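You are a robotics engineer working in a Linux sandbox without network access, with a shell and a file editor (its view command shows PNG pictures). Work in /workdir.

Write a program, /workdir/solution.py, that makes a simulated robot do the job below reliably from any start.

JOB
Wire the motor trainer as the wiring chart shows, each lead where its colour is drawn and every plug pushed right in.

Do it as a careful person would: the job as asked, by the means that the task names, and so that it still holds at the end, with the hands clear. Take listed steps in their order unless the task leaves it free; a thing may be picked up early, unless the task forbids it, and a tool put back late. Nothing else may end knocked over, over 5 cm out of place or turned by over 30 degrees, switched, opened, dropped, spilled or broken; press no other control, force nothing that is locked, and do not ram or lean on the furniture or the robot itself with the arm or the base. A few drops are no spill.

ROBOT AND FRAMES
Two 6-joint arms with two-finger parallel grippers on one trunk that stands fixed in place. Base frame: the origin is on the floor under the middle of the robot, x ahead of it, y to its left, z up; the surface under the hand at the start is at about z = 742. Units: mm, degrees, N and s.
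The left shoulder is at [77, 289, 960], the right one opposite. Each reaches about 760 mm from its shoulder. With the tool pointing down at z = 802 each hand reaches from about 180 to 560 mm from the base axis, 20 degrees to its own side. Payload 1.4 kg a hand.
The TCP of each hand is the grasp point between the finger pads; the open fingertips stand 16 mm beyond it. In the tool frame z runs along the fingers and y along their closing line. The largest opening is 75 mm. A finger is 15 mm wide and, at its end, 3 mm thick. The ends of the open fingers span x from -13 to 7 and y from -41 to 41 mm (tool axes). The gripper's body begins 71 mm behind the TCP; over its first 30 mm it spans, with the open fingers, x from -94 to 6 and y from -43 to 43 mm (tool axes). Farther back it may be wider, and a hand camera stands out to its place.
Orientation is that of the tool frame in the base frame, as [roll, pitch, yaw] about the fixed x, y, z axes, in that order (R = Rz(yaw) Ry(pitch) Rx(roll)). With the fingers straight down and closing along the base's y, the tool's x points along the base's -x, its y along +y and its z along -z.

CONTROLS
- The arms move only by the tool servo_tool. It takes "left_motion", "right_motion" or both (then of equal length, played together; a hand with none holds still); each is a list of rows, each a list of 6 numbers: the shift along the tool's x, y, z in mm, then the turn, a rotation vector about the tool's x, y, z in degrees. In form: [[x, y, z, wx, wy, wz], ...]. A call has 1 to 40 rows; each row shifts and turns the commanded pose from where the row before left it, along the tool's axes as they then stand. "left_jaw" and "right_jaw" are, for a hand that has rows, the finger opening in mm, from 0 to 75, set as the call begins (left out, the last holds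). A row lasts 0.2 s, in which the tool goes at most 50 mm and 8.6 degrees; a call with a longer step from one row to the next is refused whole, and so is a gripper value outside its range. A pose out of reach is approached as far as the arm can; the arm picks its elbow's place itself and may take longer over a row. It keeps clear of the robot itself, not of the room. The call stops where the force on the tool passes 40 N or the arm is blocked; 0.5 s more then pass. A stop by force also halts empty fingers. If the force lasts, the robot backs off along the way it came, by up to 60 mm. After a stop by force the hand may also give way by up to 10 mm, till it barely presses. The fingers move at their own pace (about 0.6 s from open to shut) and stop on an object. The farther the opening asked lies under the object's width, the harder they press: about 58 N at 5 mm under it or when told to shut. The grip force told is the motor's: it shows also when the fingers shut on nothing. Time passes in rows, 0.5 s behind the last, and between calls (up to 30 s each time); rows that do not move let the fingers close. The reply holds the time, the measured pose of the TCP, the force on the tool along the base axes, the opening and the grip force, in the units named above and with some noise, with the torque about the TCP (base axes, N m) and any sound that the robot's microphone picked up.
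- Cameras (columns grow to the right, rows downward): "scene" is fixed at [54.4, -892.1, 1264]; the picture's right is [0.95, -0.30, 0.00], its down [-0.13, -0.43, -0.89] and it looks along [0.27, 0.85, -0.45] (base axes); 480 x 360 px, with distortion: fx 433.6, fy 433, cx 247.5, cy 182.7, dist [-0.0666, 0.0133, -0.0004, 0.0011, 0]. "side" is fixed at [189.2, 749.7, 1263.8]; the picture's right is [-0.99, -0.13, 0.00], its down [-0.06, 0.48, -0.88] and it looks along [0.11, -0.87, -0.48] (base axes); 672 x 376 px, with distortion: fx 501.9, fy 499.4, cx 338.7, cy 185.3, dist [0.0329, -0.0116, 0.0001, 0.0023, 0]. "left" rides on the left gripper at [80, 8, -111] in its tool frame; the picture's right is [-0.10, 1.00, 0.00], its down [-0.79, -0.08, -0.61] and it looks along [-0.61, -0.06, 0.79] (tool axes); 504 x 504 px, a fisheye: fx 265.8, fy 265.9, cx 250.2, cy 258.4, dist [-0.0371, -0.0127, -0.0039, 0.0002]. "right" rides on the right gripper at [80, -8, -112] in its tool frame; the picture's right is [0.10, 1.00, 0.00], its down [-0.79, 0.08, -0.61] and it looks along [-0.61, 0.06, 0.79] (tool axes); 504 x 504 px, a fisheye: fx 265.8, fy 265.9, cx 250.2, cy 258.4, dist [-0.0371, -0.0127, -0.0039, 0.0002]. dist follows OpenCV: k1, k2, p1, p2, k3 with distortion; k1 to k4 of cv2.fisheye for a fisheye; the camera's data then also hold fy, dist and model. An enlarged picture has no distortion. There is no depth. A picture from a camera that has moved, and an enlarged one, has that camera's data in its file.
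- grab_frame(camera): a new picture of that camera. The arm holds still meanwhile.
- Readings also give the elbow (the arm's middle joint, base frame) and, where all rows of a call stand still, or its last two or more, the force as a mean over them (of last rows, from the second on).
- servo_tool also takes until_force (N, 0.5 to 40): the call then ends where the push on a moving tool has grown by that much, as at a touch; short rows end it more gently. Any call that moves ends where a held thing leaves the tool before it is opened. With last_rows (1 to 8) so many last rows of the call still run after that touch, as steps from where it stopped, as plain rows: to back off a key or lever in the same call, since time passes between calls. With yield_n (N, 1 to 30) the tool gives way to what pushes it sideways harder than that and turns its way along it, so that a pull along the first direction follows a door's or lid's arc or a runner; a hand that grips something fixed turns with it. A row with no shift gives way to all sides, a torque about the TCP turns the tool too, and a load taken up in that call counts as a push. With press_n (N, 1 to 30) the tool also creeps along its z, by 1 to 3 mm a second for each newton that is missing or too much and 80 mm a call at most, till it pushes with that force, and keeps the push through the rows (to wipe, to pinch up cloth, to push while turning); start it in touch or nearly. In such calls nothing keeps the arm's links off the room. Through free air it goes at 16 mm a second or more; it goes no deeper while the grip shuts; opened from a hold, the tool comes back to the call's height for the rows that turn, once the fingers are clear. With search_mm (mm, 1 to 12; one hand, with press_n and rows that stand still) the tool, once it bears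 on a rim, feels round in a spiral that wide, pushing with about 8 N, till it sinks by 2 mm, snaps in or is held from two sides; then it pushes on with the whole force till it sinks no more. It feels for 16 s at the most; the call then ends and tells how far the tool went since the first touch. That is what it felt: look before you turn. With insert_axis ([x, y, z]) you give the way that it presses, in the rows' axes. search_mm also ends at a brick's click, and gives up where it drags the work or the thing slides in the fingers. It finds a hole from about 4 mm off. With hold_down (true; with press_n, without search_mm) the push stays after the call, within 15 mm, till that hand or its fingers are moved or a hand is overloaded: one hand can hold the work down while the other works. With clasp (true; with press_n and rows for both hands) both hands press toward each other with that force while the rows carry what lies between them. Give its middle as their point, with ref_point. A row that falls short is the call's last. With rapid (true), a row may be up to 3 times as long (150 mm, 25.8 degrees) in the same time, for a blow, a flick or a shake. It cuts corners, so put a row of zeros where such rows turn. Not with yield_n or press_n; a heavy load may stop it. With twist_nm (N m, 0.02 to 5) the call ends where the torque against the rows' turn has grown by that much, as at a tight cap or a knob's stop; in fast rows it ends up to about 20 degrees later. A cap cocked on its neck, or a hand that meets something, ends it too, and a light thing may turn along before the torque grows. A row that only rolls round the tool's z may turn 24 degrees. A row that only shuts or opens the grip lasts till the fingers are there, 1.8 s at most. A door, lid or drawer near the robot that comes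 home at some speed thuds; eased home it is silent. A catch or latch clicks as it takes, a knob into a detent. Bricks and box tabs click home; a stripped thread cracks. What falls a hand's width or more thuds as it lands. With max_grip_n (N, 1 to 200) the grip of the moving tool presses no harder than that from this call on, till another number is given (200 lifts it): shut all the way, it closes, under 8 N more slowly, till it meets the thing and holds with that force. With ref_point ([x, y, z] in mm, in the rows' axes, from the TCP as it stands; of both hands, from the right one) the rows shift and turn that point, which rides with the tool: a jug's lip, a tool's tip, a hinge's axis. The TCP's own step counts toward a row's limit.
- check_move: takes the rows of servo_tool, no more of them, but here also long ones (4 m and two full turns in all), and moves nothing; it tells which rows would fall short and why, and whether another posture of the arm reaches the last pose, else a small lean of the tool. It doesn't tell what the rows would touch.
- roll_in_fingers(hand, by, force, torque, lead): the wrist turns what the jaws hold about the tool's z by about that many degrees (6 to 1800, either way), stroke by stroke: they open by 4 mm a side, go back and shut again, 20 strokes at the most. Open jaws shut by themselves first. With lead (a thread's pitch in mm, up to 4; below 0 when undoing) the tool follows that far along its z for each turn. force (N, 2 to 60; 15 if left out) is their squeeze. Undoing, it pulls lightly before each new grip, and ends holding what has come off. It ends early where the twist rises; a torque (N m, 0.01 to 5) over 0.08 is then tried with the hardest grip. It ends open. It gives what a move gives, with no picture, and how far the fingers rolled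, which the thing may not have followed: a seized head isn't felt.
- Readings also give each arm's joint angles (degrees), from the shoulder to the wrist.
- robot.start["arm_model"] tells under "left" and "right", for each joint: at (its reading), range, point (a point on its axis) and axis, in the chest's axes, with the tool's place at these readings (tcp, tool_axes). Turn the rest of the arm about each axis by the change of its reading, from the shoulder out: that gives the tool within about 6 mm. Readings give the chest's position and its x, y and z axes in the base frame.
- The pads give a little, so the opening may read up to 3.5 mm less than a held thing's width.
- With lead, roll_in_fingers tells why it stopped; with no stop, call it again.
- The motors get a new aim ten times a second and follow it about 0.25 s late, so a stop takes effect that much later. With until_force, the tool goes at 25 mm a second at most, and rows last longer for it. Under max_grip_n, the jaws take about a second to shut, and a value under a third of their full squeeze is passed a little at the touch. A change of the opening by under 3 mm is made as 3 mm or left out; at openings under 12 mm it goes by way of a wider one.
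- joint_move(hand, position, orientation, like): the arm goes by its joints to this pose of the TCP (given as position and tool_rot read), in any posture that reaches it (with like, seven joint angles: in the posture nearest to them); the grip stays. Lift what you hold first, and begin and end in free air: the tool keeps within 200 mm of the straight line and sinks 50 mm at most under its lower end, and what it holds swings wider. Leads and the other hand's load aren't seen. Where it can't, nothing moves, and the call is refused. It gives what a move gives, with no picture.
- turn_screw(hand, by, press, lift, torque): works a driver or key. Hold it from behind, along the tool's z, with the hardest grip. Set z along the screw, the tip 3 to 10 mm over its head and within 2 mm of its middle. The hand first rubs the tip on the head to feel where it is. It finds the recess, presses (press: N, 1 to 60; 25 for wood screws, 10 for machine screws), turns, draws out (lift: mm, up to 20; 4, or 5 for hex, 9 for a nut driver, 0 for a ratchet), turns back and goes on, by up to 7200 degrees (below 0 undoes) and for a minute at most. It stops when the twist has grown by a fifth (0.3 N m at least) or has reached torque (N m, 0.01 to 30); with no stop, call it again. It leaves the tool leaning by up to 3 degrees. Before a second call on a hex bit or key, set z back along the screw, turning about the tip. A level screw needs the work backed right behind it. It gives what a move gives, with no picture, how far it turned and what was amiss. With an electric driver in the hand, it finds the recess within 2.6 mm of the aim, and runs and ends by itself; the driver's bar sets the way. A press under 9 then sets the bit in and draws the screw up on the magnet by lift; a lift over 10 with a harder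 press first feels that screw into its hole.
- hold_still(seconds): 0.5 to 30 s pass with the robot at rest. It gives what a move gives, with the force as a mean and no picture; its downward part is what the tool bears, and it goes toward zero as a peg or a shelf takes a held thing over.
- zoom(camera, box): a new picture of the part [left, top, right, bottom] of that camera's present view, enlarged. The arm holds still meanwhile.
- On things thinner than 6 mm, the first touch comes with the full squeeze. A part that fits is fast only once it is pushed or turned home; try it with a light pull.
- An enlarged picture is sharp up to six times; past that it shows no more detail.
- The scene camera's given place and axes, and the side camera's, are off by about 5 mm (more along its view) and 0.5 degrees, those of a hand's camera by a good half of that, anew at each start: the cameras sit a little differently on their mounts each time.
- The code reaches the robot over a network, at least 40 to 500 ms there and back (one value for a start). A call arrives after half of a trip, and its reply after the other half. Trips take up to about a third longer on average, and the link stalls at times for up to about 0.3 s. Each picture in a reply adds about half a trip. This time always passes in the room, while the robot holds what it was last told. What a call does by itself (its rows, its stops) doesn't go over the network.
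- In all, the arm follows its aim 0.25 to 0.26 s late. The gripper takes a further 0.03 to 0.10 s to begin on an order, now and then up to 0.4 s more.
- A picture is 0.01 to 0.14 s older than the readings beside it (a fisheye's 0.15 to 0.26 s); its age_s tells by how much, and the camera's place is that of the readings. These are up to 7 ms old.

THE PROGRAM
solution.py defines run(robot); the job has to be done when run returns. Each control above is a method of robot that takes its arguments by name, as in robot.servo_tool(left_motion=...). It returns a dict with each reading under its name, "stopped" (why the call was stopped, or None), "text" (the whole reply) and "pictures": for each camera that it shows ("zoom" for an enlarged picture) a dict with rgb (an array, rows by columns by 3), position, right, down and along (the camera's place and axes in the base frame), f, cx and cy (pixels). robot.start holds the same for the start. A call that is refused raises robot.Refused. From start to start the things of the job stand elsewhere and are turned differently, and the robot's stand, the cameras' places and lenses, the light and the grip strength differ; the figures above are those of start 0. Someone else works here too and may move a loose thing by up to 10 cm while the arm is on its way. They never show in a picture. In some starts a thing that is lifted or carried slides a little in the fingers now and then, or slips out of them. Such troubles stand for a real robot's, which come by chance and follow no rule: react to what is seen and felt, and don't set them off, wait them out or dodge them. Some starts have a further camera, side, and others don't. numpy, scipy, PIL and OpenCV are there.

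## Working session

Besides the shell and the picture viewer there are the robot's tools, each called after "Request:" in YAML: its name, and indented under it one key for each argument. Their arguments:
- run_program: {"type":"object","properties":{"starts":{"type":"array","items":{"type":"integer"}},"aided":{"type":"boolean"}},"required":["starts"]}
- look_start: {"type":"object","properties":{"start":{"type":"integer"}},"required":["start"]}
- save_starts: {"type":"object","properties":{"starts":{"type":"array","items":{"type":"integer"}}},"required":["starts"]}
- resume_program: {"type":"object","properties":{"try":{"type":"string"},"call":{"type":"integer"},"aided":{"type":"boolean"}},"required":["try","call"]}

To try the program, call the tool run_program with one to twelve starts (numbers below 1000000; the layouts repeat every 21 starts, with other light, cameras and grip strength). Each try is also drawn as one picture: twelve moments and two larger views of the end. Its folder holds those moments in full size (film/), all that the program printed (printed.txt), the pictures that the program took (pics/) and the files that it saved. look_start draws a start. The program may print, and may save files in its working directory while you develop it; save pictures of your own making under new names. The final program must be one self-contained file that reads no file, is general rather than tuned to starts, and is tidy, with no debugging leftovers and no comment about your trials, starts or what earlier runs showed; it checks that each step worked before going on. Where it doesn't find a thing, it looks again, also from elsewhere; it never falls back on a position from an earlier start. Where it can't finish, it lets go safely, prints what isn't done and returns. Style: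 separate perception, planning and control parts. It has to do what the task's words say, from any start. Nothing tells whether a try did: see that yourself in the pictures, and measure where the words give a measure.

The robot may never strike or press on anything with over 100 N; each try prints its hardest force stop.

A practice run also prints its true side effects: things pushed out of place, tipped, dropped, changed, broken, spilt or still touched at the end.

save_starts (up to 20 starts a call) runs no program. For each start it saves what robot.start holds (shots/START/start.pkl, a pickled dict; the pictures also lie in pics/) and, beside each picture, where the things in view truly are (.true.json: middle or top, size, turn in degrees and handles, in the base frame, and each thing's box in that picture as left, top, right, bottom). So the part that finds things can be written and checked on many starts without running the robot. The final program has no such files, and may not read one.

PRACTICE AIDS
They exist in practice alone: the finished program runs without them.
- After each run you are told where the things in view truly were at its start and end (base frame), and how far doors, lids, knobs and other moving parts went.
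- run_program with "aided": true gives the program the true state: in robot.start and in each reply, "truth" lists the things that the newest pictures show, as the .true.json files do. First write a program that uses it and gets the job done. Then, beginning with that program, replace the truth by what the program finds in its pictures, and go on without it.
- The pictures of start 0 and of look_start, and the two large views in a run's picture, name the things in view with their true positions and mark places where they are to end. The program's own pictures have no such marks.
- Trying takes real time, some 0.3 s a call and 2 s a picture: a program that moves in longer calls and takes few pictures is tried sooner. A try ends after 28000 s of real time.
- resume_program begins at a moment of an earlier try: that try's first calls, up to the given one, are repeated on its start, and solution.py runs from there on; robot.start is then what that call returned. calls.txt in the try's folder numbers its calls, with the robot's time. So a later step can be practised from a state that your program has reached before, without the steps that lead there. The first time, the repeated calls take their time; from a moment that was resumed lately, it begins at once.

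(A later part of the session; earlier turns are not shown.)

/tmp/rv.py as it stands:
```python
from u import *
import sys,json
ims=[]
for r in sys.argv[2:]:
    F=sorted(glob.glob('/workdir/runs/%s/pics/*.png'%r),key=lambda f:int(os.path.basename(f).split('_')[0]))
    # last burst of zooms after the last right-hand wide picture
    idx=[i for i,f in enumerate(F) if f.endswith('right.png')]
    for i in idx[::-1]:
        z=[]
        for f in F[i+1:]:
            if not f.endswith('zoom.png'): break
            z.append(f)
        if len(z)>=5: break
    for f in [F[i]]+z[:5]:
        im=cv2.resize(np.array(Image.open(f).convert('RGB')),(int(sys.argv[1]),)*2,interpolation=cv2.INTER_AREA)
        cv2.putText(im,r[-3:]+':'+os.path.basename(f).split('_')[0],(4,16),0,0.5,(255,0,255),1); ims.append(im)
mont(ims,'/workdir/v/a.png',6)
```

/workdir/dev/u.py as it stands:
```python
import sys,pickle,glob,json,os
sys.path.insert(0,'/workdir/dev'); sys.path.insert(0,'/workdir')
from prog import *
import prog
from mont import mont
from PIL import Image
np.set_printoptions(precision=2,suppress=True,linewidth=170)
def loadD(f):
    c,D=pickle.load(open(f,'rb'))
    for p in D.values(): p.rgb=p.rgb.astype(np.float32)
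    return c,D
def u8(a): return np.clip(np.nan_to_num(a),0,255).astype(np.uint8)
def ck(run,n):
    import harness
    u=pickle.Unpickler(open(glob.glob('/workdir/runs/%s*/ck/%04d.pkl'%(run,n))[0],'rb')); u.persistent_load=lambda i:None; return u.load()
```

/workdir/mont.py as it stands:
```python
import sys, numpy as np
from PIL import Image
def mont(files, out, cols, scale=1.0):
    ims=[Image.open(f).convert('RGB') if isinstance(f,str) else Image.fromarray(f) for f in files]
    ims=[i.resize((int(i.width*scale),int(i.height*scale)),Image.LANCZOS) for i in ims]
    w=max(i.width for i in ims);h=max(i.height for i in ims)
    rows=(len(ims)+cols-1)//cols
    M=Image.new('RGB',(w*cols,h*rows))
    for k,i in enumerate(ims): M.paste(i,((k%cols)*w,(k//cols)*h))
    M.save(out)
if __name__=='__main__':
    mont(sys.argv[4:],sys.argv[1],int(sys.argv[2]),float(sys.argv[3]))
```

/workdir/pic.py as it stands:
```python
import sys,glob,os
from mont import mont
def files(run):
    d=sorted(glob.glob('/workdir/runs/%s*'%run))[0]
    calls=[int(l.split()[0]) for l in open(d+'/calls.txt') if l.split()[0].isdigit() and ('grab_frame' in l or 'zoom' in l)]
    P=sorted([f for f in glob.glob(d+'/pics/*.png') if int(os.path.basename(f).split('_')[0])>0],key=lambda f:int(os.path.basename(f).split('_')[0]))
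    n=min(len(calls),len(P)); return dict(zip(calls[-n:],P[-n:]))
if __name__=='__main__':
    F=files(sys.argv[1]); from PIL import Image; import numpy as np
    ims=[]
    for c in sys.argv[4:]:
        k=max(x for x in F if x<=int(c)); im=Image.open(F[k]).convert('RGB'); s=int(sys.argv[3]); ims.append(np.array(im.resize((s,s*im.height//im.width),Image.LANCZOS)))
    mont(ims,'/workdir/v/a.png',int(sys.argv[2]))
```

```bash
cd /workdir; ./lg 059_start215 140 300 | grep -vE "desc|scan|pitches|held " | cut -c1-150
```

```text
 140 tip [-2.7 -0. -12.1] [-0.7 0.9 10.6] [-0. 4. 3. 3. -1. -0.] None
 140 lean [0.1 0. -1. ]
 141 tip [-2.4 1.2 -14.9] [-3.6 1.3 15.7] [-1. 7. 3. 4. -2. -0.] None
 142 tip [-3. 1.3 -15.4] [-1.1 0.1 17. ] [-1. 7. 4. 4. -2. 0.] None
 143 tip [-2.8 1.4 -16.1] [-7.1 3.2 17.3] [-1. 6. 4. 4. -2. 0.] None
 144 tip [-3.8 1.8 -17.7] [-4.5 1.8 20.1] [-1. 7. 5. 5. -3. 0.] None
 145 tip [-5.1 2.5 -20.9] [-4.9 1.6 22.7] [-1. 8. 5. 6. -2. 0.] None
 150 rise 4 red 1.86 0.91 0.95
 150 SEATED red 4 snap True rise 1.86 True []
 159 lag 5.82 971.14 977.0
 161 mount [2.7 -3.2 1.7] [-0. -0.3 0. 0.3]
 162 rise 4 red 1.67 0.91 0.9
 165 rise 4 red 2.16 0.86 0.94
 168 rise 4 red 1.87 0.85 0.95
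 168 REVIEW {4: [(1.6689481301380766, True), (2.155430158663151, True), (1.872127735333077, True)]}
 168 REPIVOT
 176 tip [3.4 -0.2 -5.1] [-2.6 2. -6.9] [-0. -3. -0. -4. 1. 0.] None
 176 pulled 7 40.7
 177 tight route -3.23 9.0
 177 SETBACK there is no free way
 179 STOP left stopped in row 1 (left hand): the force on the tool changed by as much as was asked; the commanded pose now lies on the row's line, as 
 190 lag 0.93 976.06 977.0
 190 == plug red t=307 {0: 'red'}
 192 fits red []
 194 fits red []
 196 fits red []
 198 fits red []
 200 fits red []
 202 fits red []
 204 fits red []
 207 fits red [(([566., -3., 799.]), 177, 3, 0.64)]
 210 fits red [(([562., -8., 800.]), -43, -2, 0.62)]
 213 mount [3.7 -2.8 -1.7] [-0. 0. 0. -0.]
 214 fits red [(([561., 9., 800.]), -118, 9, 0.76)]
 218 fits red [(([561., -7., 801.]), -45, -3, 0.67)]
 221 mount [3.7 -2.8 -1.7] [-0. 0. 0. -0.]
 221 fits red []
 223 mount [3.7 -2.8 -1.7] [-0. 0. 0. -0.]
 223 fits red []
 225 mount [3.6 -2.8 -1.7] [0. -0.1 -0. 0.1]
 225 fits red []
 225 SETBACK no loose red plug is in sight
 229 rise 4 red 1.33 0.86 0.98
 232 rise 4 red 1.65 0.88 0.96
 235 rise 4 red 1.61 0.87 0.96
 235 REVIEW {4: [(1.334110094287837, True), (1.6474336165963237, True), (1.6071629233376932, True)]}
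 238 rise 4 red 1.47 0.87 0.98
 241 rise 4 red 1.63 0.87 0.95
 244 rise 4 red 1.36 0.85 0.97
 244 REVIEW {4: [(1.4714425059025196, True), (1.626949699366854, True), (1.3624458637625274, True)]}
 244 == plug black t=413 {0: 'red', 4: 'red'}
 248 fits black [(([584., -474., 748.]), -178, 2, 0.44)]
 253 fits black [(([551., 194., 747.]), -89, 1, 0.88), (([509., 193., 747.]), -89, 1, 0.87)]
 253 grasp left [551.5 193.7 746.8] jaw 28.0 swing -47.28 cost 1.12 facing -89.35
 256 hover [-1.9 -0.7 -1.1 -0. -1.6 -0. ] 0.84 0.94
 260 down [1.2 -0.3 1.3] [2.2 0.9 2.6]
 262 shut [-1.8 -0.9 1.1] 11.0 56.3
 263 == picked black t=452 {0: 'red', 4: 'red'}
 263 PIVOT -47.28 to 24 [-180.8 -20. 40.5]
 266 loose 11.5 6.7
 267 push 1.5 lag 1.46 [1.7 0.4 -3.6 -0.1 0.3 0.1] [-1.7 2.9 0.1]
 268 push 1.76 lag -0.84 [-1.1 0.4 -0.9 -0. 0.4 0. ] [2.6 0.3 0.4]
 269 push 1.61 lag 1.08 [0.3 0.9 -1.3 0.1 0.8 -0.1] [2.2 0.9 -0.6]
 270 push 1.81 lag 0.02 [-1. 1. -0.7 -0. 0.8 -0.1] [1.6 1.5 0.7]
 275 holds 19.59 for 23.97 facing 2.61 [-3.4 0.6 -8.5] sure 0.96
 275 == present black 1 t=473 {0: 'red', 4: 'red'}
 277 line 0 [0.7 -1.1 0.2 0.2 -0.1 0.1]
 283 tip [-0.7 -1.6 -3.6] [0.9 -0.3 3.5] [-0. 1. 2. -0. 0. 0.] None
 284 tip [-1.7 -1.5 -11.3] [-0.4 0.2 9.5] [-0. 4. 3. 1. -0. 0.] None
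 284 lean [0. 0. -1.]
 285 tip [-2.2 -0.9 -13.7] [-0.7 -0.3 16.1] [-0. 6. 4. 2. -0. 0.] None
 286 tip [-2.6 -0.6 -14.5] [-0.3 -0.6 16.8] [-0. 6. 4. 3. -1. 0.] None
 287 tip [-2.7 -0.5 -14.9] [-1.6 0.2 16.4] [-0. 6. 4. 3. -1. 0.] None
 288 tip [-3.8 -0.2 -18. ] [-2.8 1.8 17.2] [-0. 7. 5. 3. -1. 0.] None
 289 tip [-5.4 0.5 -22. ] [0.1 -0.7 21.2] [-0. 8. 5. 4. -1. 0.] snap
 295 rise 1 black 0.82 0.55 0.98
 295 SEATED black 1 snap True rise 0.82 True []
```

```bash
cd /workdir; grep -n "PIN_LENGTH =\|PIN_LENGTH," src/*.py | head -3; sed -n 168,192p runs/059_start215/calls.txt | cut -c1-260; ls runs/059_start215 runs/059_start215/pics | head -40; grep -E "^ *17[0-9] " runs/059_start215/log.txt | cut -c1-220
```

```text
src/a_geometry.py:38:PIN_LENGTH = 16.0
168 279.1 s zoom
169 282.1 s servo_tool
170 282.1 s grab_frame
171 283.5 s servo_tool
172 284.4 s servo_tool
173 285.2 s servo_tool
174 286.2 s servo_tool
175 287.9 s servo_tool
176 293.7 s servo_tool
177 295.3 s servo_tool
178 296.5 s servo_tool
179 297.6 s servo_tool
180 299.0 s servo_tool
181 300.3 s servo_tool
182 301.2 s servo_tool
183 302.0 s servo_tool
184 302.8 s servo_tool
185 303.5 s servo_tool
186 304.3 s servo_tool
187 305.1 s servo_tool
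188 305.8 s servo_tool
189 306.6 s servo_tool
190 307.4 s servo_tool
191 309.4 s servo_tool
192 309.4 s grab_frame
runs/059_start215:
calls.txt
ck
film
film.png
fits
log.txt
pics
printed.txt
solution.py

runs/059_start215/pics:
000_left.json
000_left.png
000_right.json
000_right.png
000_scene.json
000_scene.png
000_side.json
000_side.png
005_left.json
005_left.png
007_left.json
007_left.png
010_left.json
010_left.png
012_left.json
012_left.png
015_left.json
015_left.png
017_left.json
017_left.png
021_right.json
021_right.png
024_right.json
024_right.png
026_right.json
026_right.png
029_right.json
029_right.png
 170   track 457 413 375 478 11
 170   fix left [-0.8  0.6  0.2 -0.   0.  -0.1] [0.7 0.7 0.7 0.2 0.2 0.2]
 170      chi 2.06 [513.5 -31.6   7.4]
 170   grey 39 [141.  129.4 120.4]
 170       desc 23.87 [-2.4 -3.3 10.4]
 171       desc 13.87 [ 1.5 -2.2 10. ]
 172       desc 6.87 [-1.   1.9  0.5]
 173       desc 1.87 [-0.4  0.4  7.5]
 176     tip [ 3.4 -0.2 -5.1] [-2.6  2.  -6.9] [-0. -3. -0. -4.  1.  0.] None
 176   pulled 7 40.7
 177   tight route -3.23 9.0
 177 SETBACK there is no free way
 179 STOP left stopped in row 1 (left hand): the force on the tool changed by as much as was asked; the commanded pose now lies on the row's line, as far along as the tool got [-2.7  1.3 -1. ] [0. 0. 0. 0. 0. 0.]
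```

```bash
cd /workdir; cat dev/harness.py 2>/dev/null | head -150; cat stub.py; cat dev/wd.py; cat dev/rv.py
```

```text
import re,sys,pickle,json,os,traceback,time,glob
sys.path.insert(0,'/workdir/dev'); sys.path.insert(0,'/workdir')
import prog
from prog import *
from PIL import Image
np.set_printoptions(precision=1,suppress=True,linewidth=220,legacy='1.25')
class Wrap:
    def __init__(s,rb,n=0): s.rb=rb; s.n=n; s.start=rb.start; s.Refused=rb.Refused; s.last=rb.start; s.truth=None
    def __getattr__(s,k):
        def f(**kw):
            r=getattr(s.rb,k)(**kw); s.n+=1
            if 'clock' in r: s.last=r
            if r.get('truth'): s.truth=r['truth']
            for l in r.get('text','').split('\n'):
                if k not in ('grab_frame','zoom') and l.strip() and not re.match(r'(stop|clock|(left|right)[_ ](position|tool_rot|force|moment|finger|joint|elbow|mean)|chest |head pan|heard)',l): prog.note('TEXT',l[:300])
            if r.get('heard') and 'snap' not in str(r['heard']): prog.note('HEARD',r['heard'])
            return r
        return f
class Pk(pickle.Pickler):
    def persistent_id(s,o): return 'R' if isinstance(o,Wrap) else None
def go(robot,resume=None,then=None,limit=None,setbacks=12):
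    R=Wrap(robot); f=open('log.txt','w'); os.makedirs('fits',exist_ok=True); os.makedirs('ck',exist_ok=True); cnt=[0]; last={}
    def note(*a): print('%4d'%R.n,*[round(float(x),2) if isinstance(x,float) else x for x in a],file=f,flush=True)
    def show(kind,*a):
        if kind!='fit': return
        pics,plug,edges,found=a; p=pics[0]; im=np.clip(p.rgb,0,255).astype(np.uint8).copy(); pts=edges[0][0]
        for u,ok in zip(p.project(apply(plug,pts)),found): cv2.circle(im,tuple(np.int32(u*16)),14,(0,255,255) if ok else (255,0,255),-1,8,4)
        k=last[R.n]=last.get(R.n,-1)+1; Image.fromarray(im).save('fits/%04d_%d.jpg'%(R.n,k),quality=88)
        if k==0:
            q=copy.copy(p); q.rgb=p.rgb.astype(np.uint8); pickle.dump((q,plug),open('fits/%04d.pkl'%R.n,'wb'))
    ctx={}
    def dump(tag,p,*a):
        q=copy.copy(p); q.rgb=p.rgb.astype(np.uint8); c=dict(ctx); cal=c.pop('calibration',None)
        pickle.dump(dict(c,tag=tag,pic=q,a=a,panel=cal and cal.panel,truth=R.truth),open('fits/d%04d_%s.pkl'%(R.n,tag),'wb'))
    prog.dump=dump; prog.context=lambda **k:ctx.update(k)
    class Done(Exception): pass
    def checkpoint(job,tag,*a):
        note('==',tag,*a,'t=%.0f'%R.last['clock'],dict(job.room.plugged)); Pk(open('ck/%04d.pkl'%R.n,'wb')).dump(job)
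        if tag=='plug':
            cnt[0]+=1
            if limit and cnt[0]>limit: raise Done
    def setback(job,e):
        note('SETBACK',e)
        if not isinstance(e,Setback): traceback.print_exc(file=f)
        ctx['n']=ctx.get('n',0)+1
        if ctx['n']>setbacks: raise Done
    prog.setback=setback
    def true_rise(p):
        t=R.truth or []; t=t.get('things',[]) if isinstance(t,dict) else t
        return [('T',x['centre'][2]-803) for x in t if 'plug' in x.get('name','') and 'centre' in x and norm(np.array(x['centre'][:2])-p[:2])<15]
    prog.true_rise=true_rise
    prog.note,prog.show,prog.checkpoint=note,show,checkpoint; t0=time.time()
    try:
        if resume:
            u=pickle.Unpickler(open(resume,'rb')); u.persistent_load=lambda i:R; job=u.load(); R.n=int(os.path.basename(resume)[:4])
            then(job,R) if then else (job.wire(),[job.attempt(h.park) for h in job.hands.values()],note('GIVEUP',job.undone()))
        else: prog.run(R)
    except Done: pass
    except Exception: traceback.print_exc(file=f); print('ERR')
    note('END real %.0f cpu %.0f'%(time.time()-t0,time.process_time())); f.flush()
import sys; sys.path.insert(0,'/workdir/dev')
import harness
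def run(robot):
    harness.go(robot)
# wd.py RUN from to COLS SIZE [wide|zoom|all]: hand pictures by call
import sys; sys.path.insert(0,'/workdir')
import numpy as np, cv2
from PIL import Image
from pic import files
from mont import mont
run,a,b,cols,s=sys.argv[1],*map(int,sys.argv[2:6]); kind=(sys.argv[6:] or ['wide'])[0]
ims=[]
for c,f in files(run).items():
    if a<=c<=b and (kind=='all' or ('zoom' in f)==(kind=='zoom')):
        im=np.array(Image.open(f).convert('RGB').resize((s,s),Image.LANCZOS)); cv2.putText(im,'%d %s'%(c,f.split('_')[-1][:-4]),(4,16),0,0.5,(255,0,255),1); ims.append(im)
print(len(ims)); mont(ims,'/workdir/v/a.png',cols)
# rv.py SIZE RUN...: the last close-ups with an orange plug in their middle, and the last wide picture before them
import sys,glob; sys.path.insert(0,'/workdir')
import numpy as np, cv2
from PIL import Image
from pic import files
from mont import mont
s=int(sys.argv[1]); ims=[]
for pat in sys.argv[2:]:
  for d in sorted(glob.glob('/workdir/runs/'+pat+'*')):
    run=d.split('/')[-1]; F=list(files(run).items()); got=[]; wide=None
    for i in range(len(F)-1,max(0,len(F)-45),-1):
        c,f=F[i]
        if 'zoom' not in f: continue
        im=np.array(Image.open(f).convert('RGB')); h=im.shape[0]//2; m=im[h-25:h+25,h-25:h+25].reshape(-1,3).astype(float); m/=m.sum(1,keepdims=True)+1
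        if ((m[:,0]>0.47)&(m[:,1]>0.26)&(m[:,1]<0.36)&(m[:,2]<0.2)).mean()>0.4 and len(got)<2:
            got.append((c,f)); wide=wide or next(x for x in F[i::-1] if 'zoom' not in x[1])
    for c,f in ([wide or F[-1]]+got[::-1]+[F[-1]]*2)[:3]:
        im=np.array(Image.open(f).convert('RGB').resize((s,s),Image.LANCZOS)); cv2.putText(im,'%s:%d/%d'%(run.split('start')[1],c,F[-1][0]),(4,16),0,0.5,(255,0,255),1); ims.append(im)
mont(ims,'/workdir/v/a.png',6)
```

```bash
cd /workdir/dev; python3 rv.py 250 059; cp ../v/a.png ../v/b.png; python3 wd.py 059_start215 158 235 6 270 all
```

```text
31
```

View /workdir/v/b.png

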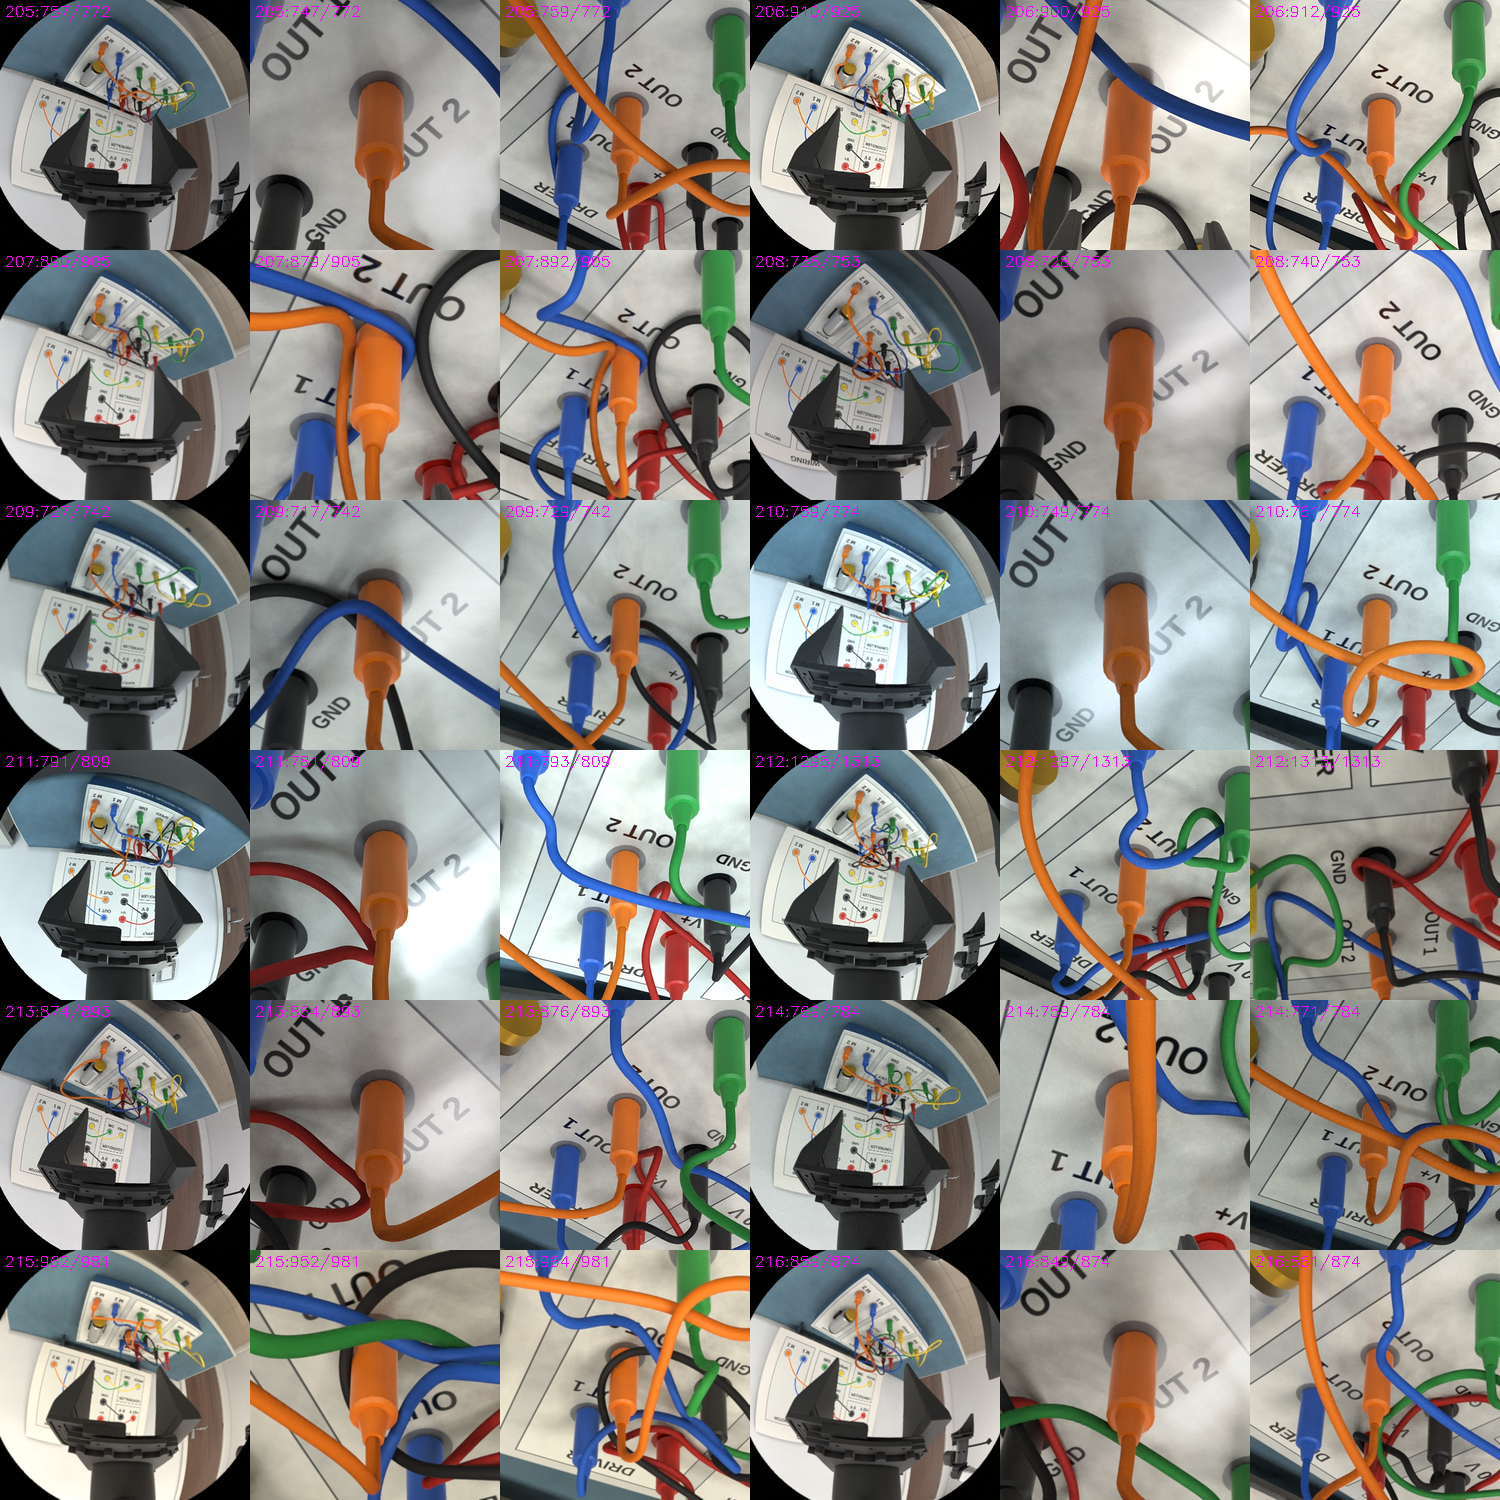

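View /workdir/v/a.png

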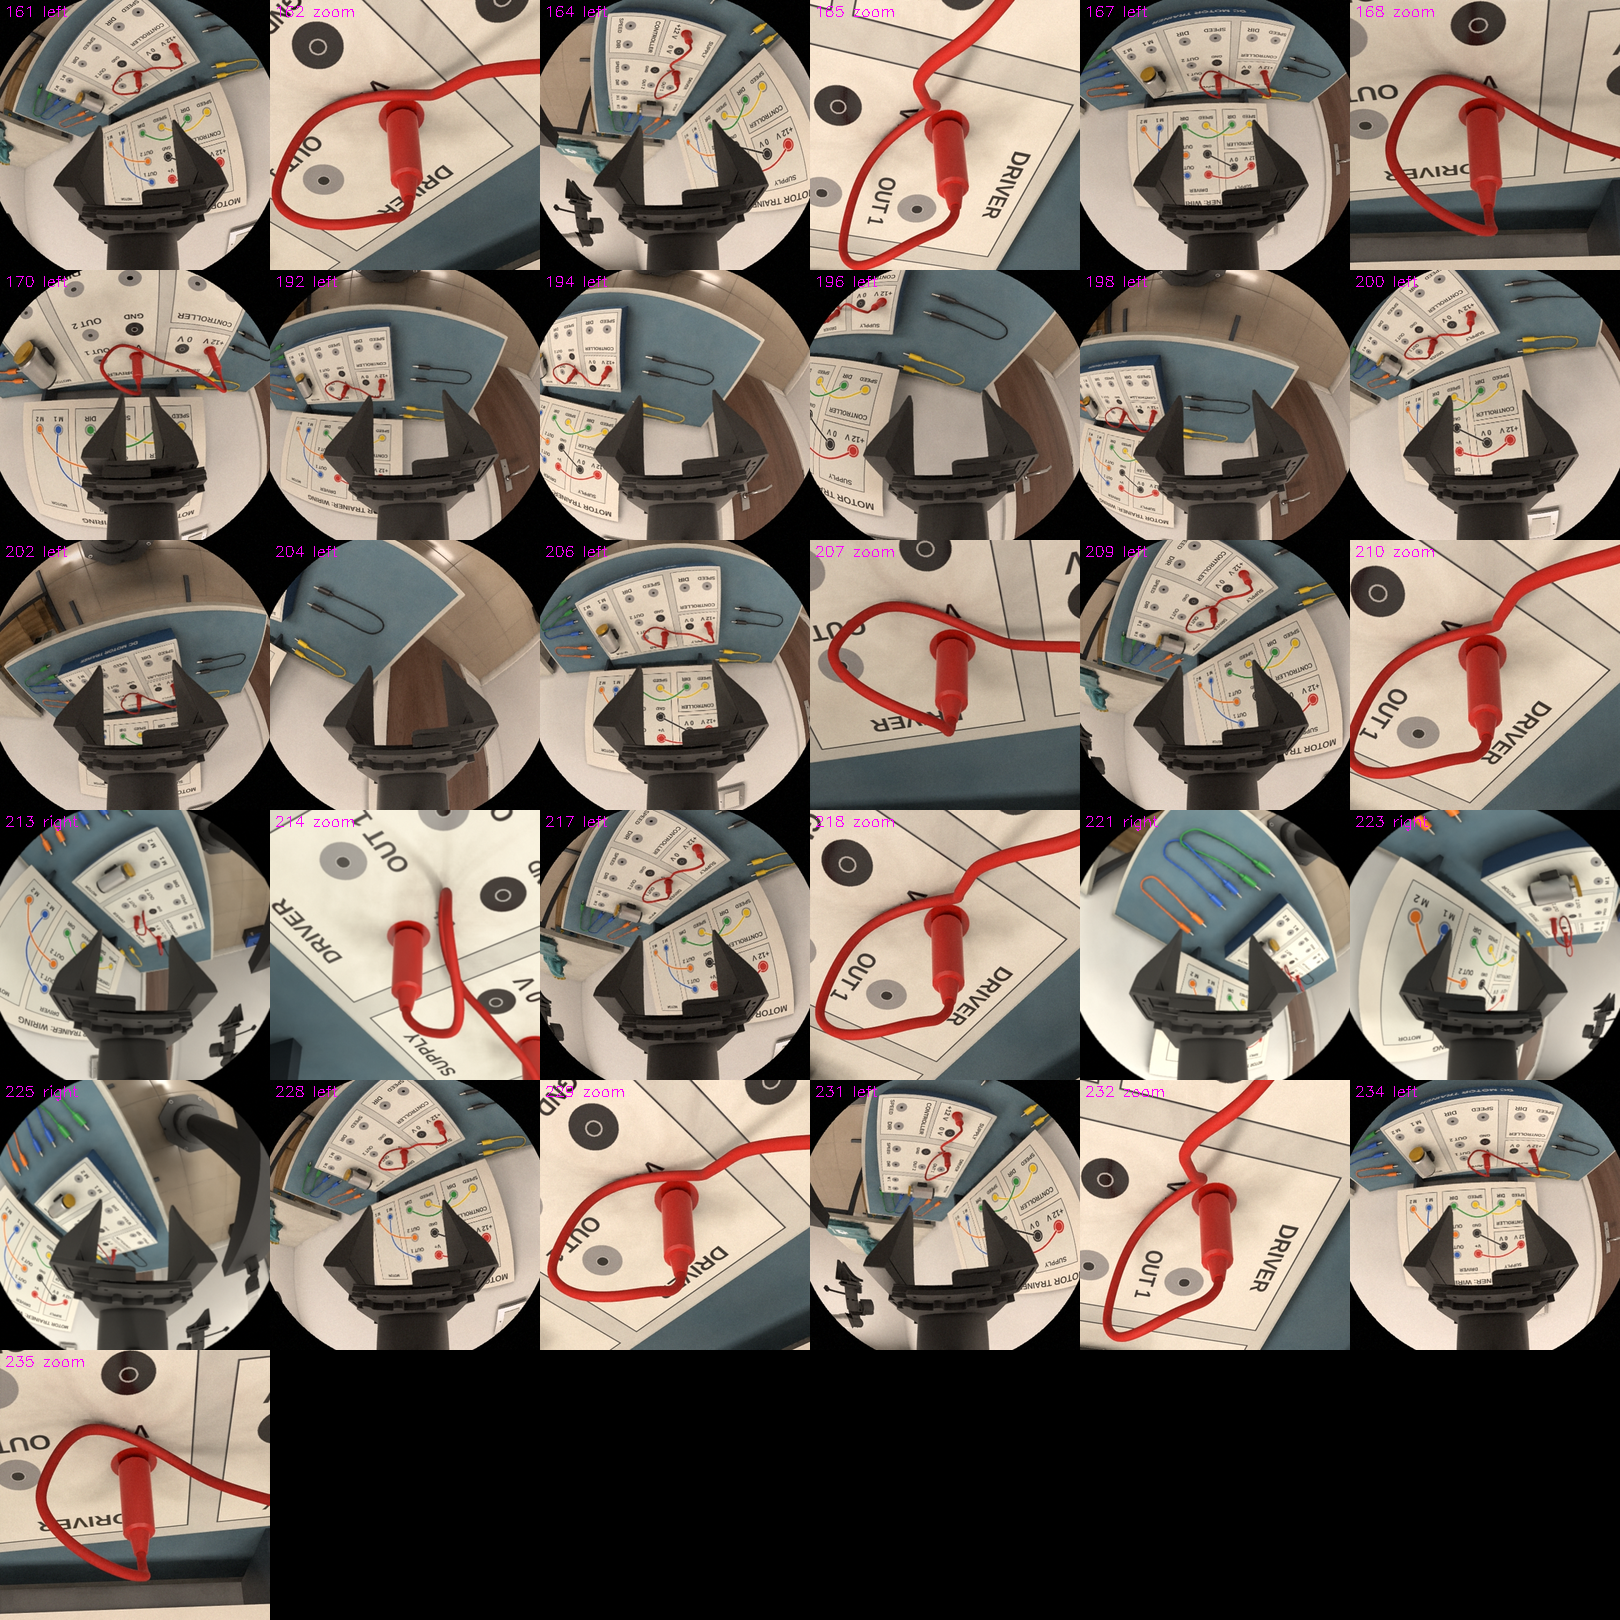

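```bash
cd /workdir; for d in runs/059_*; do for n in $(grep -E "pulled" $d/log.txt | awk '{print $1}'); do echo "## $d"; grep -B9 -E "^ *$n +pulled" $d/log.txt | grep -E "tip|pulled|HEARD|UNPLUG|REPIV" | sed 's/array//g; s/  */ /g; s/\[ /[/g' | cut -c1-120; done; done; grep -h "SEATED" runs/059_*/log.txt | awk '{print $8}' | sort -n | tr '\n' ' '
```

```text
## runs/059_start206
 547 tip [0.8 1.9 -16.3] [-2.5 -0.8 -7.2] [0. -2. -1. -2. 1. 0.] None
 548 tip [1.2 2.1 -15.7] [-0.6 0.3 -8.6] [0. -3. -2. -2. 0. 0.] None
 549 tip [1.7 2.2 -15.3] [-0.1 -0.3 -13.6] [0. -4. -3. -3. 0. 0.] None
 550 tip [1.9 2.7 -14.2] [-0.7 0. -15.6] [0. -4. -3. -4. -0. 0.] None
 551 HEARD pop
 551 tip [55.3 43. 60.5] [0.5 0.7 -0.1] [0. 0. -0. 0. 0. 0.] pop
 551 pulled 20 -0.17
## runs/059_start206
 771 tip [1.4 0.9 -15.3] [-0.1 0.5 -8.1] [0. -1. -2. -1. -0. 0.] None
 772 tip [2. 0.3 -12.4] [0.1 0.7 -9.5] [0. -2. -3. -2. 0. 0.] None
 773 HEARD pop
 773 tip [41.1 22.2 33.2] [3.9 2.7 0.7] [0. 1. -1. 0. 0. -0.] pop
 773 pulled 13 -1.1
## runs/059_start207
 569 tip [1.6 0.6 -15.6] [-0.3 -0.7 -7. ] [-0. -2. -1. -2. -0. -0.] None
 570 tip [2.2 0.5 -14.7] [1.3 -0.3 -8.5] [0. -3. -2. -3. -0. -0.] None
 571 tip [2.7 0.4 -13.9] [0.7 -0.1 -13.3] [-0. -4. -3. -4. -0. -0.] None
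 572 tip [3.3 0.6 -13.1] [0.1 -0.1 -15.7] [-0. -5. -3. -5. -0. -0.] None
 573 HEARD pop
 573 tip [60. 35.8 71.7] [-2.1 -1.7 -0.8] [-0. -0. 0. -0. 0. -0.] pop
 573 pulled 20 -0.62
## runs/059_start207
 735 tip [1.5 0.8 -15.2] [1.8 0.5 -6.1] [-0. -2. -1. -2. -1. -0.] None
 736 tip [1.7 1. -11.8] [-0.1 -0.7 -6.9] [-0. -3. -2. -3. -0. -0.] None
 737 HEARD pop
 737 tip [40.2 21.5 33.9] [0.2 0.4 0.7] [-0. -0. -0. 0. -0. -0.] pop
 737 pulled 13 3.04
## runs/059_start207
 849 tip [-1.1 -0.3 -16.6] [1.7 0.2 16.5] [-0. 6. 3. 3. 2. -0.] None
 850 tip [-1.2 -0.4 -17.5] [0.8 0.3 18.5] [-0. 6. 3. 4. 2. -0.] None
 851 tip [-1. -0.2 -17.8] [2.1 0.5 18. ] [-0. 6. 4. 3. 2. -0.] None
 852 tip [-1.7 -1. -19.4] [2.9 1.3 19.8] [0. 7. 4. 4. 3. -0.] None
 853 tip [-4.5 -1.7 -22.5] [-0.2 -1.3 20.8] [0. 8. 4. 4. 4. -0.] None
 854 UNPLUG
 855 tip [0.7 1.9 -12. ] [-4.6 -1.8 -5.8] [-0. -2. -2. -1. -1. 0.] None
 856 tip [24.7 24.1 35.2] [0.7 0.3 0.2] [-0. -0. 0. 0. -0. -0.] None
 856 pulled 10 1.85
## runs/059_start211
 503 tip [-0. 0.4 -11.4] [0.2 0.1 16.1] [-0. 4. 3. -2. 2. 0.] None
 504 tip [-0.1 0.4 -12.7] [0.1 -0.5 16.7] [0. 5. 3. -2. 3. 0.] None
 505 tip [1.5 -0.1 -13.9] [0.7 -0.5 17.3] [0. 5. 3. -1. 2. 0.] None
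 506 tip [1.6 -0.3 -15.2] [-0.2 -0.2 18.3] [0. 5. 3. -2. 3. -0.] None
 507 tip [1.5 -0.6 -16.5] [1.1 0.5 21.5] [0. 6. 4. -2. 3. 0.] None
 508 UNPLUG
 509 tip [2.6 -0.6 -12.1] [0.5 -0.3 -6.5] [-0. -2. -1. 0. -1. 0.] None
 510 tip [2.6 -1. -11. ] [-1.3 -0.8 -8.9] [0. -2. -2. 1. -1. 0.] None
 511 tip [10. 18.6 19.4] [-0.3 1. 0.7] [-0. 0. -0. 0. -0. 0.] None
 511 pulled 13 -0.31
## runs/059_start212
 235 tip [-1.6 2.3 -15.9] [0.2 0.7 16.4] [-0. 6. 2. 3. 0. 0.] None
 236 tip [-1.7 2.5 -16.2] [-0.9 0.2 15.3] [-0. 6. 3. 3. 0. 0.] None
 237 tip [-1.8 2.8 -16.1] [-0.6 0.4 14.5] [-0. 6. 2. 4. -0. 0.] None
 238 tip [-2.2 3.2 -17. ] [-0.4 1.5 19.6] [-0. 7. 3. 4. 0. 0.] None
 239 tip [-2.8 3.9 -17.8] [-1.1 1.7 21.3] [-0. 8. 4. 4. 0. 0.] None
 240 UNPLUG
 241 tip [1.1 0.8 -8.9] [1. 0.7 -6.7] [-0. -1. -2. -1. -1. 0.] None
 242 tip [24.1 -15.5 30.9] [1.8 -1. -0.8] [-0. 1. -1. -0. -1. 0.] None
 242 pulled 10 0.24
## runs/059_start212
 437 tip [-3.1 -0. -9. ] [-2.3 -0.8 10.8] [-0. 3. 2. -1. 0. -0.] None
 438 tip [-3.4 -0.2 -9.7] [0.1 -0.1 18.4] [-0. 6. 3. -1. -0. -0.] None
 439 tip [-3.2 -0.7 -9.9] [-0.7 0. 19.9] [-0. 6. 3. -1. -0. -0.] None
 440 tip [-3.9 -0. -10. ] [-1.3 -1.7 19. ] [-0. 6. 4. -1. 0. -0.] None
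 441 tip [-3.3 -1.2 -10.4] [-1. 0. 23.] [-0. 7. 4. -1. -0. -0.] None
 442 tip [-4.8 -1.2 -11.5] [-1.3 -0.5 23.8] [-0. 8. 4. -1. -0. -0.] None
 443 UNPLUG
 444 tip [7.7 14.8 13.7] [-1.3 -0.6 -0.5] [-0. -0. 0. 0. 0. 0.] None
 444 pulled 7 0.57
## runs/059_start212
 461 tip [-0.1 -0.8 -11.4] [-0.5 -0.3 18.5] [-0. 5. 3. -2. 0. -0.] None
 462 tip [-0.5 -0.4 -11.6] [-0.8 0.4 19.5] [-0. 5. 3. -2. 1. -0.] None
 463 tip [-0.8 -0.1 -11.3] [0.5 -0.5 19.2] [-0. 6. 3. -2. 1. -0.] None
 464 tip [-1.3 0.4 -11.7] [0.4 -1. 20.6] [-0. 6. 4. -3. 1. -0.] None
 465 tip [-2.2 -1.1 -13.1] [-0.5 0.3 23.6] [-0. 8. 3. -2. 1. -0.] None
 466 tip [-2.5 -1.8 -14. ] [-0.1 -0.5 25.4] [-0. 8. 4. -3. 1. -0.] None
 467 UNPLUG
 468 tip [5.1 12.7 13.7] [-0.7 -0.2 0.3] [-0. -0. 1. -0. 0. -0.] None
 468 pulled 7 -1.63
## runs/059_start212
 491 tip [-1.8 -0.8 -9.3] [-0.8 -0.4 18.7] [-0. 6. 3. -0. 0. -0.] None
 492 tip [-2. -0.9 -9.4] [-1.4 -0.8 18.8] [-0. 6. 3. -0. 0. -0.] None
 493 tip [-3.3 0.4 -9.3] [0.4 0.5 19.6] [-0. 6. 3. -0. 1. -0.] None
 494 tip [-2.7 -0.1 -10. ] [-0.5 -0.4 23.2] [0. 7. 4. -0. 1. -0.] None
 495 tip [-4.5 -1. -11.4] [-0.7 -0.7 24.9] [-0. 8. 4. -0. 1. -0.] None
 496 tip [-5.6 -1.1 -12.6] [-1.5 -1.3 26.8] [-0. 9. 4. 0. 1. -0.] None
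 497 tip [-6.2 -3.3 -16.5] [0.3 -0.2 29.1] [-0. 10. 5. 1. 1. -0.] None
 498 UNPLUG
 499 tip [8. 14.6 16. ] [0. 0.9 0.2] [0. 0. -0. 0. 1. 0.] None
 499 pulled 7 -1.14
## runs/059_start212
 521 tip [-2.7 -0. -8. ] [0.2 -1. 19.1] [0. 6. 3. -0. 1. 0.] None
 522 tip [-2.2 -0.6 -8.4] [0.7 0.7 22.5] [0. 7. 4. -1. 1. 0.] None
 523 tip [-3.8 -2. -10.2] [-0.3 -0.4 25.4] [0. 8. 4. -0. 1. 0.] None
 524 tip [-4.6 -2.8 -12.9] [-0.7 0.1 27.7] [0. 8. 5. -1. 2. 0.] None
 525 tip [-5.5 -3.7 -15.1] [0.2 0.1 30.9] [-0. 9. 5. -0. 1. 0.] None
 526 tip [-2.3 0.4 -5.8] [0.7 -0.4 3.1] [0. 0. 0. 0. 0. 0.] None
 527 UNPLUG
 528 tip [4.9 9. 7.2] [0. -0.1 -0.3] [-0. -1. -0. 0. -0. 0.] None
 528 pulled 7 8.92
## runs/059_start212
 684 tip [-2.2 0.6 -17. ] [-4.7 -4.9 -3.8] [-0. -2. -1. 0. -1. 0.] None
 685 tip [-2. 0.8 -15.9] [3.6 0.9 -7.2] [-0. -3. -2. 1. -2. -0.] None
 686 tip [-2. 0.7 -15.8] [-3.7 -5.1 -10.3] [-0. -4. -2. 1. -1. -0.] None
 687 tip [-1.6 0.7 -12.7] [0.6 -1. -10. ] [0. -5. -2. 1. -1. 0.] None
 688 HEARD pop
 688 tip [8.1 23.3 38.4] [-0.6 -1.3 -1.3] [-0. -1. -1. 1. -0. -0.] pop
 688 pulled 20 10.45
## runs/059_start212
 739 tip [-0.7 0.9 -13.8] [-0.4 -0.7 -4.5] [-0. -2. -1. -1. -0. -0.] None
 740 tip [-0.5 1.2 -12.4] [4.6 2.8 -6.6] [-0. -3. -2. -2. 0. 0.] None
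 741 tip [0.1 1.1 -11.4] [6.1 3.7 -8. ] [-0. -4. -2. -2. 1. -0.] None
 742 HEARD pop
 742 tip [0.7 1.3 -1.8] [-0.8 -1.1 -3.8] [-0. -4. -2. -5. 1. -0.] pop
 742 pulled 16 47.02
## runs/059_start213
 126 tip [-0.2 0.6 -14.8] [-2.9 2.8 15.4] [0. 5. 3. -1. -0. 0.] None
 127 tip [-0.2 0.6 -14.7] [-1.7 2.3 16.5] [0. 6. 3. -0. -0. -0.] None
 128 tip [0.7 1.4 -14.6] [1.3 -0.4 17.7] [0. 6. 2. 0. -1. 0.] None
 129 tip [0.4 1.8 -15.5] [-1.2 -0.2 20.3] [0. 7. 3. 0. -0. 0.] None
 130 tip [-0.8 2.9 -17. ] [0.1 1.1 22.6] [-0. 8. 4. -0. -1. -0.] None
 131 UNPLUG
 132 tip [3.9 2.8 -8.1] [5.2 -4.4 -5.3] [0. -1. -3. 1. 0. 0.] None
 133 tip [19.4 -4.1 27.1] [-0.3 0.9 -0.9] [0. 0. -1. 0. -0. 0.] None
 133 pulled 10 3.55
## runs/059_start213
 458 tip [1.5 -0.6 -16.9] [-0.3 -0.2 -6.5] [0. -2. -1. 0. -0. 0.] None
 459 tip [2. -1. -17.] [0.8 0.6 -5.8] [0. -3. -2. 0. -0. 0.] None
 460 tip [2.1 -1. -16.4] [0.3 0.7 -13.9] [0. -3. -2. 0. -0. -0.] None
 461 tip [2.2 -1.2 -16.3] [-3.7 -2.9 -15.7] [0. -4. -3. 0. -0. 0.] None
 462 HEARD pop
 462 tip [23.2 21. 28.3] [-0.3 -0.7 -1.1] [-0. -1. 0. -0. -0. -0.] pop
 462 pulled 20 6.25
## runs/059_start213
 674 tip [0.9 0.2 -16.6] [0.8 1.7 -7. ] [0. -1. -1. -1. 0. 0.] None
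 675 tip [1. 1. -16.3] [1.9 1.1 -10.8] [0. -2. -2. -2. 0. 0.] None
 676 tip [1.3 1.5 -15.9] [0.2 -0.2 -13.8] [0. -3. -3. -3. 0. 0.] None
 677 tip [1.4 1.8 -15. ] [0.1 -0.7 -15.2] [0. -4. -3. -4. 0. 0.] None
 678 HEARD pop
 678 tip [53.7 42.2 43.8] [-0.5 -0.2 -0.8] [0. 0. -1. 0. 0. 0.] pop
 678 pulled 20 1.15
## runs/059_start214
 452 tip [2.3 0.3 -13.3] [1.1 0.7 -5.3] [-0. -1. -1. -2. -0. -0.] None
 453 tip [2.7 0.2 -12.5] [-0.6 -0.2 -9.6] [-0. -2. -2. -2. 0. -0.] None
 454 tip [3.3 0.8 -11.3] [3.6 3.3 -12.7] [-0. -3. -2. -4. 0. -0.] None
 455 HEARD pop
 455 tip [49.3 27.8 35.9] [0.8 0.2 0. ] [-0. 0. -0. 0. 0. -0.] pop
 455 pulled 16 0.58
## runs/059_start215
 176 tip [3.4 -0.2 -5.1] [-2.6 2. -6.9] [-0. -3. -0. -4. 1. 0.] None
 176 pulled 7 40.7
## runs/059_start215
 626 tip [0.6 0.6 -15.4] [0.6 0.3 -7.9] [0. -2. -1. -2. -0. -0.] None
 627 tip [1. 0.7 -14.7] [-0.9 -1.3 -11.1] [0. -3. -2. -3. 0. -0.] None
 628 tip [1.2 1.4 -11.8] [-0.3 -0.8 -11.9] [-0. -4. -2. -4. -0. -0.] None
 629 HEARD pop
 629 tip [44.2 30.1 53.4] [-2.4 -1.4 -0.5] [-0. -0. -0. -0. 0. -0.] pop
 629 pulled 16 0.92
## runs/059_start216
 262 tip [-1.3 0.9 -14.3] [-0.5 0.1 16.7] [0. 5. 4. -2. -1. -0.] None
 263 tip [-0.5 1.8 -14.8] [-0.5 0.6 18.9] [-0. 5. 4. -1. -1. -0.] None
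 264 tip [-0.3 2.5 -15. ] [0.5 0.9 17.2] [-0. 5. 4. -2. -2. -0.] None
 265 tip [-0.2 3.2 -15.9] [-2.4 1.6 19.8] [-0. 6. 4. -2. -2. -0.] None
 266 tip [0.1 3.2 -16.6] [0.4 -0.2 24. ] [-0. 7. 5. -1. -2. -0.] None
 267 UNPLUG
 268 tip [1.9 2.8 -10.6] [-0.2 0.4 -4.7] [-0. -2. -1. -0. -0. -0.] None
 269 tip [2.1 3.1 -9.2] [-1.4 0.7 -9.2] [-0. -3. -1. -0. 0. -0.] None
 270 tip [22.6 -5.6 30.5] [-0.2 -0.7 -0.8] [-0. -0. 0. 0. -0. -0.] None
 270 pulled 13 2.24
## runs/059_start216
 332 tip [3. 0.8 -10. ] [-2.3 2. -6.3] [-0. -2. -1. -2. -1. -0.] None
 333 tip [4.1 1.3 -8.2] [-5.9 5.7 -8.8] [-0. -3. -1. -3. 0. 0.] None
 334 HEARD pop
 334 tip [36.8 -14.1 36.3] [-3.9 3.3 -1.1] [-0. -1. 0. -0. -1. -0.] pop
 334 pulled 13 3.53
-0.77 -0.59 -0.57 -0.57 -0.55 -0.45 -0.43 -0.36 -0.36 -0.35 -0.34 -0.34 -0.34 -0.28 -0.26 -0.25 -0.25 -0.24 -0.21 -0.21 -0.19 -0.18 -0.16 -0.15 -0.14 -0.14 -0.13 -0.12 -0.1 -0.09 -0.08 -0.07 -0.07 -0.07 -0.07 -0.07 -0.06 -0.05 -0.04 -0.03 -0.02 -0.02 -0.01 -0.0 None None None None None None 0.01 0.02 0.02 0.03 0.04 0.05 0.05 0.05 0.06 0.06 0.07 0.07 0.08 0.08 0.08 0.08 0.09 0.09 0.09 0.1 0.1 0.12 0.12 0.13 0.13 0.14 0.15 0.15 0.15 0.18 0.19 0.19 0.2 0.2 0.2 0.2 0.2 0.21 0.22 0.22 0.22 0.24 0.25 0.25 0.26 0.26 0.27 0.27 0.27 0.28 0.28 0.28 0.28 0.3 0.31 0.31 0.32 0.34 0.34 0.35 0.35 0.38 0.38 0.38 0.38 0.4 0.4 0.43 0.44 0.44 0.44 0.45 0.45 0.45 0.45 0.45 0.46 0.46 0.49 0.49 0.52 0.54 0.54 0.55 0.56 0.58 0.61 0.62 0.63 0.63 0.68 0.69 0.69 0.72 0.76 0.76 0.82 0.87 0.87 0.9 0.93 0.96 1.68 1.86 2.24 2.69 
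```

```bash
cd /workdir; ./hp 4 400 059_start215:130 059_start215:138 059_start215:149 059_start215:150 2>&1 | tail -2; ./lg 059_start215 118 140 | grep -vE "desc|scan|pitches|held " | cut -c1-150; ls runs/059_start215/pics | grep -E "^1[2-5].*png" | tr '\n' ' '
```

```text
 120 holds 31.52 for 30.82 facing -1.43 [-4.4 -0.1 -1.9] sure 1.0
 120 == present red 4 t=211 {0: 'red'}
 122 line 0 [-0. 1.3 1.4 0.1 0. -0.1]
 128 tip [-0.8 -2.3 0.2] [-0.2 -0.2 6.5] [-0. 2. 1. 1. -1. -0.] None
 129 MISSED [2.4 -0.4 1.7]
 133 line 0 [1.1 0.6 1.6 0.1 0. -0. ]
 139 tip [-2. -0.8 -5.3] [-0.4 -0.2 4.7] [-0. 1. 2. 1. -1. -0.] None
 140 tip [-2.7 -0. -12.1] [-0.7 0.9 10.6] [-0. 4. 3. 3. -1. -0.] None
 140 lean [0.1 0. -1. ]
127_left.png 128_zoom.png 142_left.png 143_zoom.png 145_left.png 146_zoom.png 148_left.png 156_left.png 157_zoom.png 
```

```bash
cd /workdir; cat > dev/rs.py <<'EOF'
# rs.py RUN: the rise readings of each socket that ever read over 0.9
import sys,glob,collections
for d in sorted(glob.glob('/workdir/runs/%s*'%sys.argv[1])):
    S=collections.defaultdict(list); last=None
    for l in open(d+'/log.txt'):
        w=l.split()
        if len(w)>5 and w[1]=='rise': S[int(w[2])].append('%s(%s%s)'%(w[4],w[5][1:],'' if float(w[6])>0.4 else 'x')); last=int(w[2])
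        elif len(w)>1 and w[1]=='SEATED': S[last][-1]='S@%s:'%w[0]+S[last][-1]
    for s,v in S.items():
        if any(abs(float(x.split(':')[-1].split('(')[0]))>0.9 for x in v): print(d[-3:],s,' '.join(v))
EOF
python3 dev/rs.py 059; cd dev; python3 wd.py 059_start215 120 150 4 380 all
```

```text
206 7 S@900:0.93(.75) 0.29(.91)
208 11 S@679:0.96(.84) 0.71(.82)
211 3 S@572:1.91(.27) 0.42(.63)
212 4 S@129:0.38(.77) -1.13(.72) -0.15(.51) -0.5(.65) -0.84(.78)
212 9 S@559:1.54(.08x) -0.29(.01x) 0.23(.05x) -2.02(.1) S@621:0.46(.59) S@713:2.24(.88) 2.06(.81) 2.2(.79) 2.38(.82) 0.41(.01x) 0.01(.17x) 0.93(.02x) S@1285:0.2(.82) -0.54(.64)
213 5 0.95(.09x) 0.79(.13x) 0.79(.06x) S@759:0.76(.93) 0.16(.91)
214 9 S@428:2.69(.88) 1.74(.8) 1.97(.85) 1.8(.9) S@478:0.05(.89) -0.07(.79)
215 4 S@150:1.86(.91) 1.67(.91) 2.16(.86) 1.87(.85) 1.33(.86) 1.65(.88) 1.61(.87) 1.47(.87) 1.63(.87) 1.36(.85) -0.47(.72)
216 6 S@307:1.68(.86) 2.23(.86) 1.35(.55) 3.12(.78) S@419:-1.66(.48) 0.37(.75)
7
```

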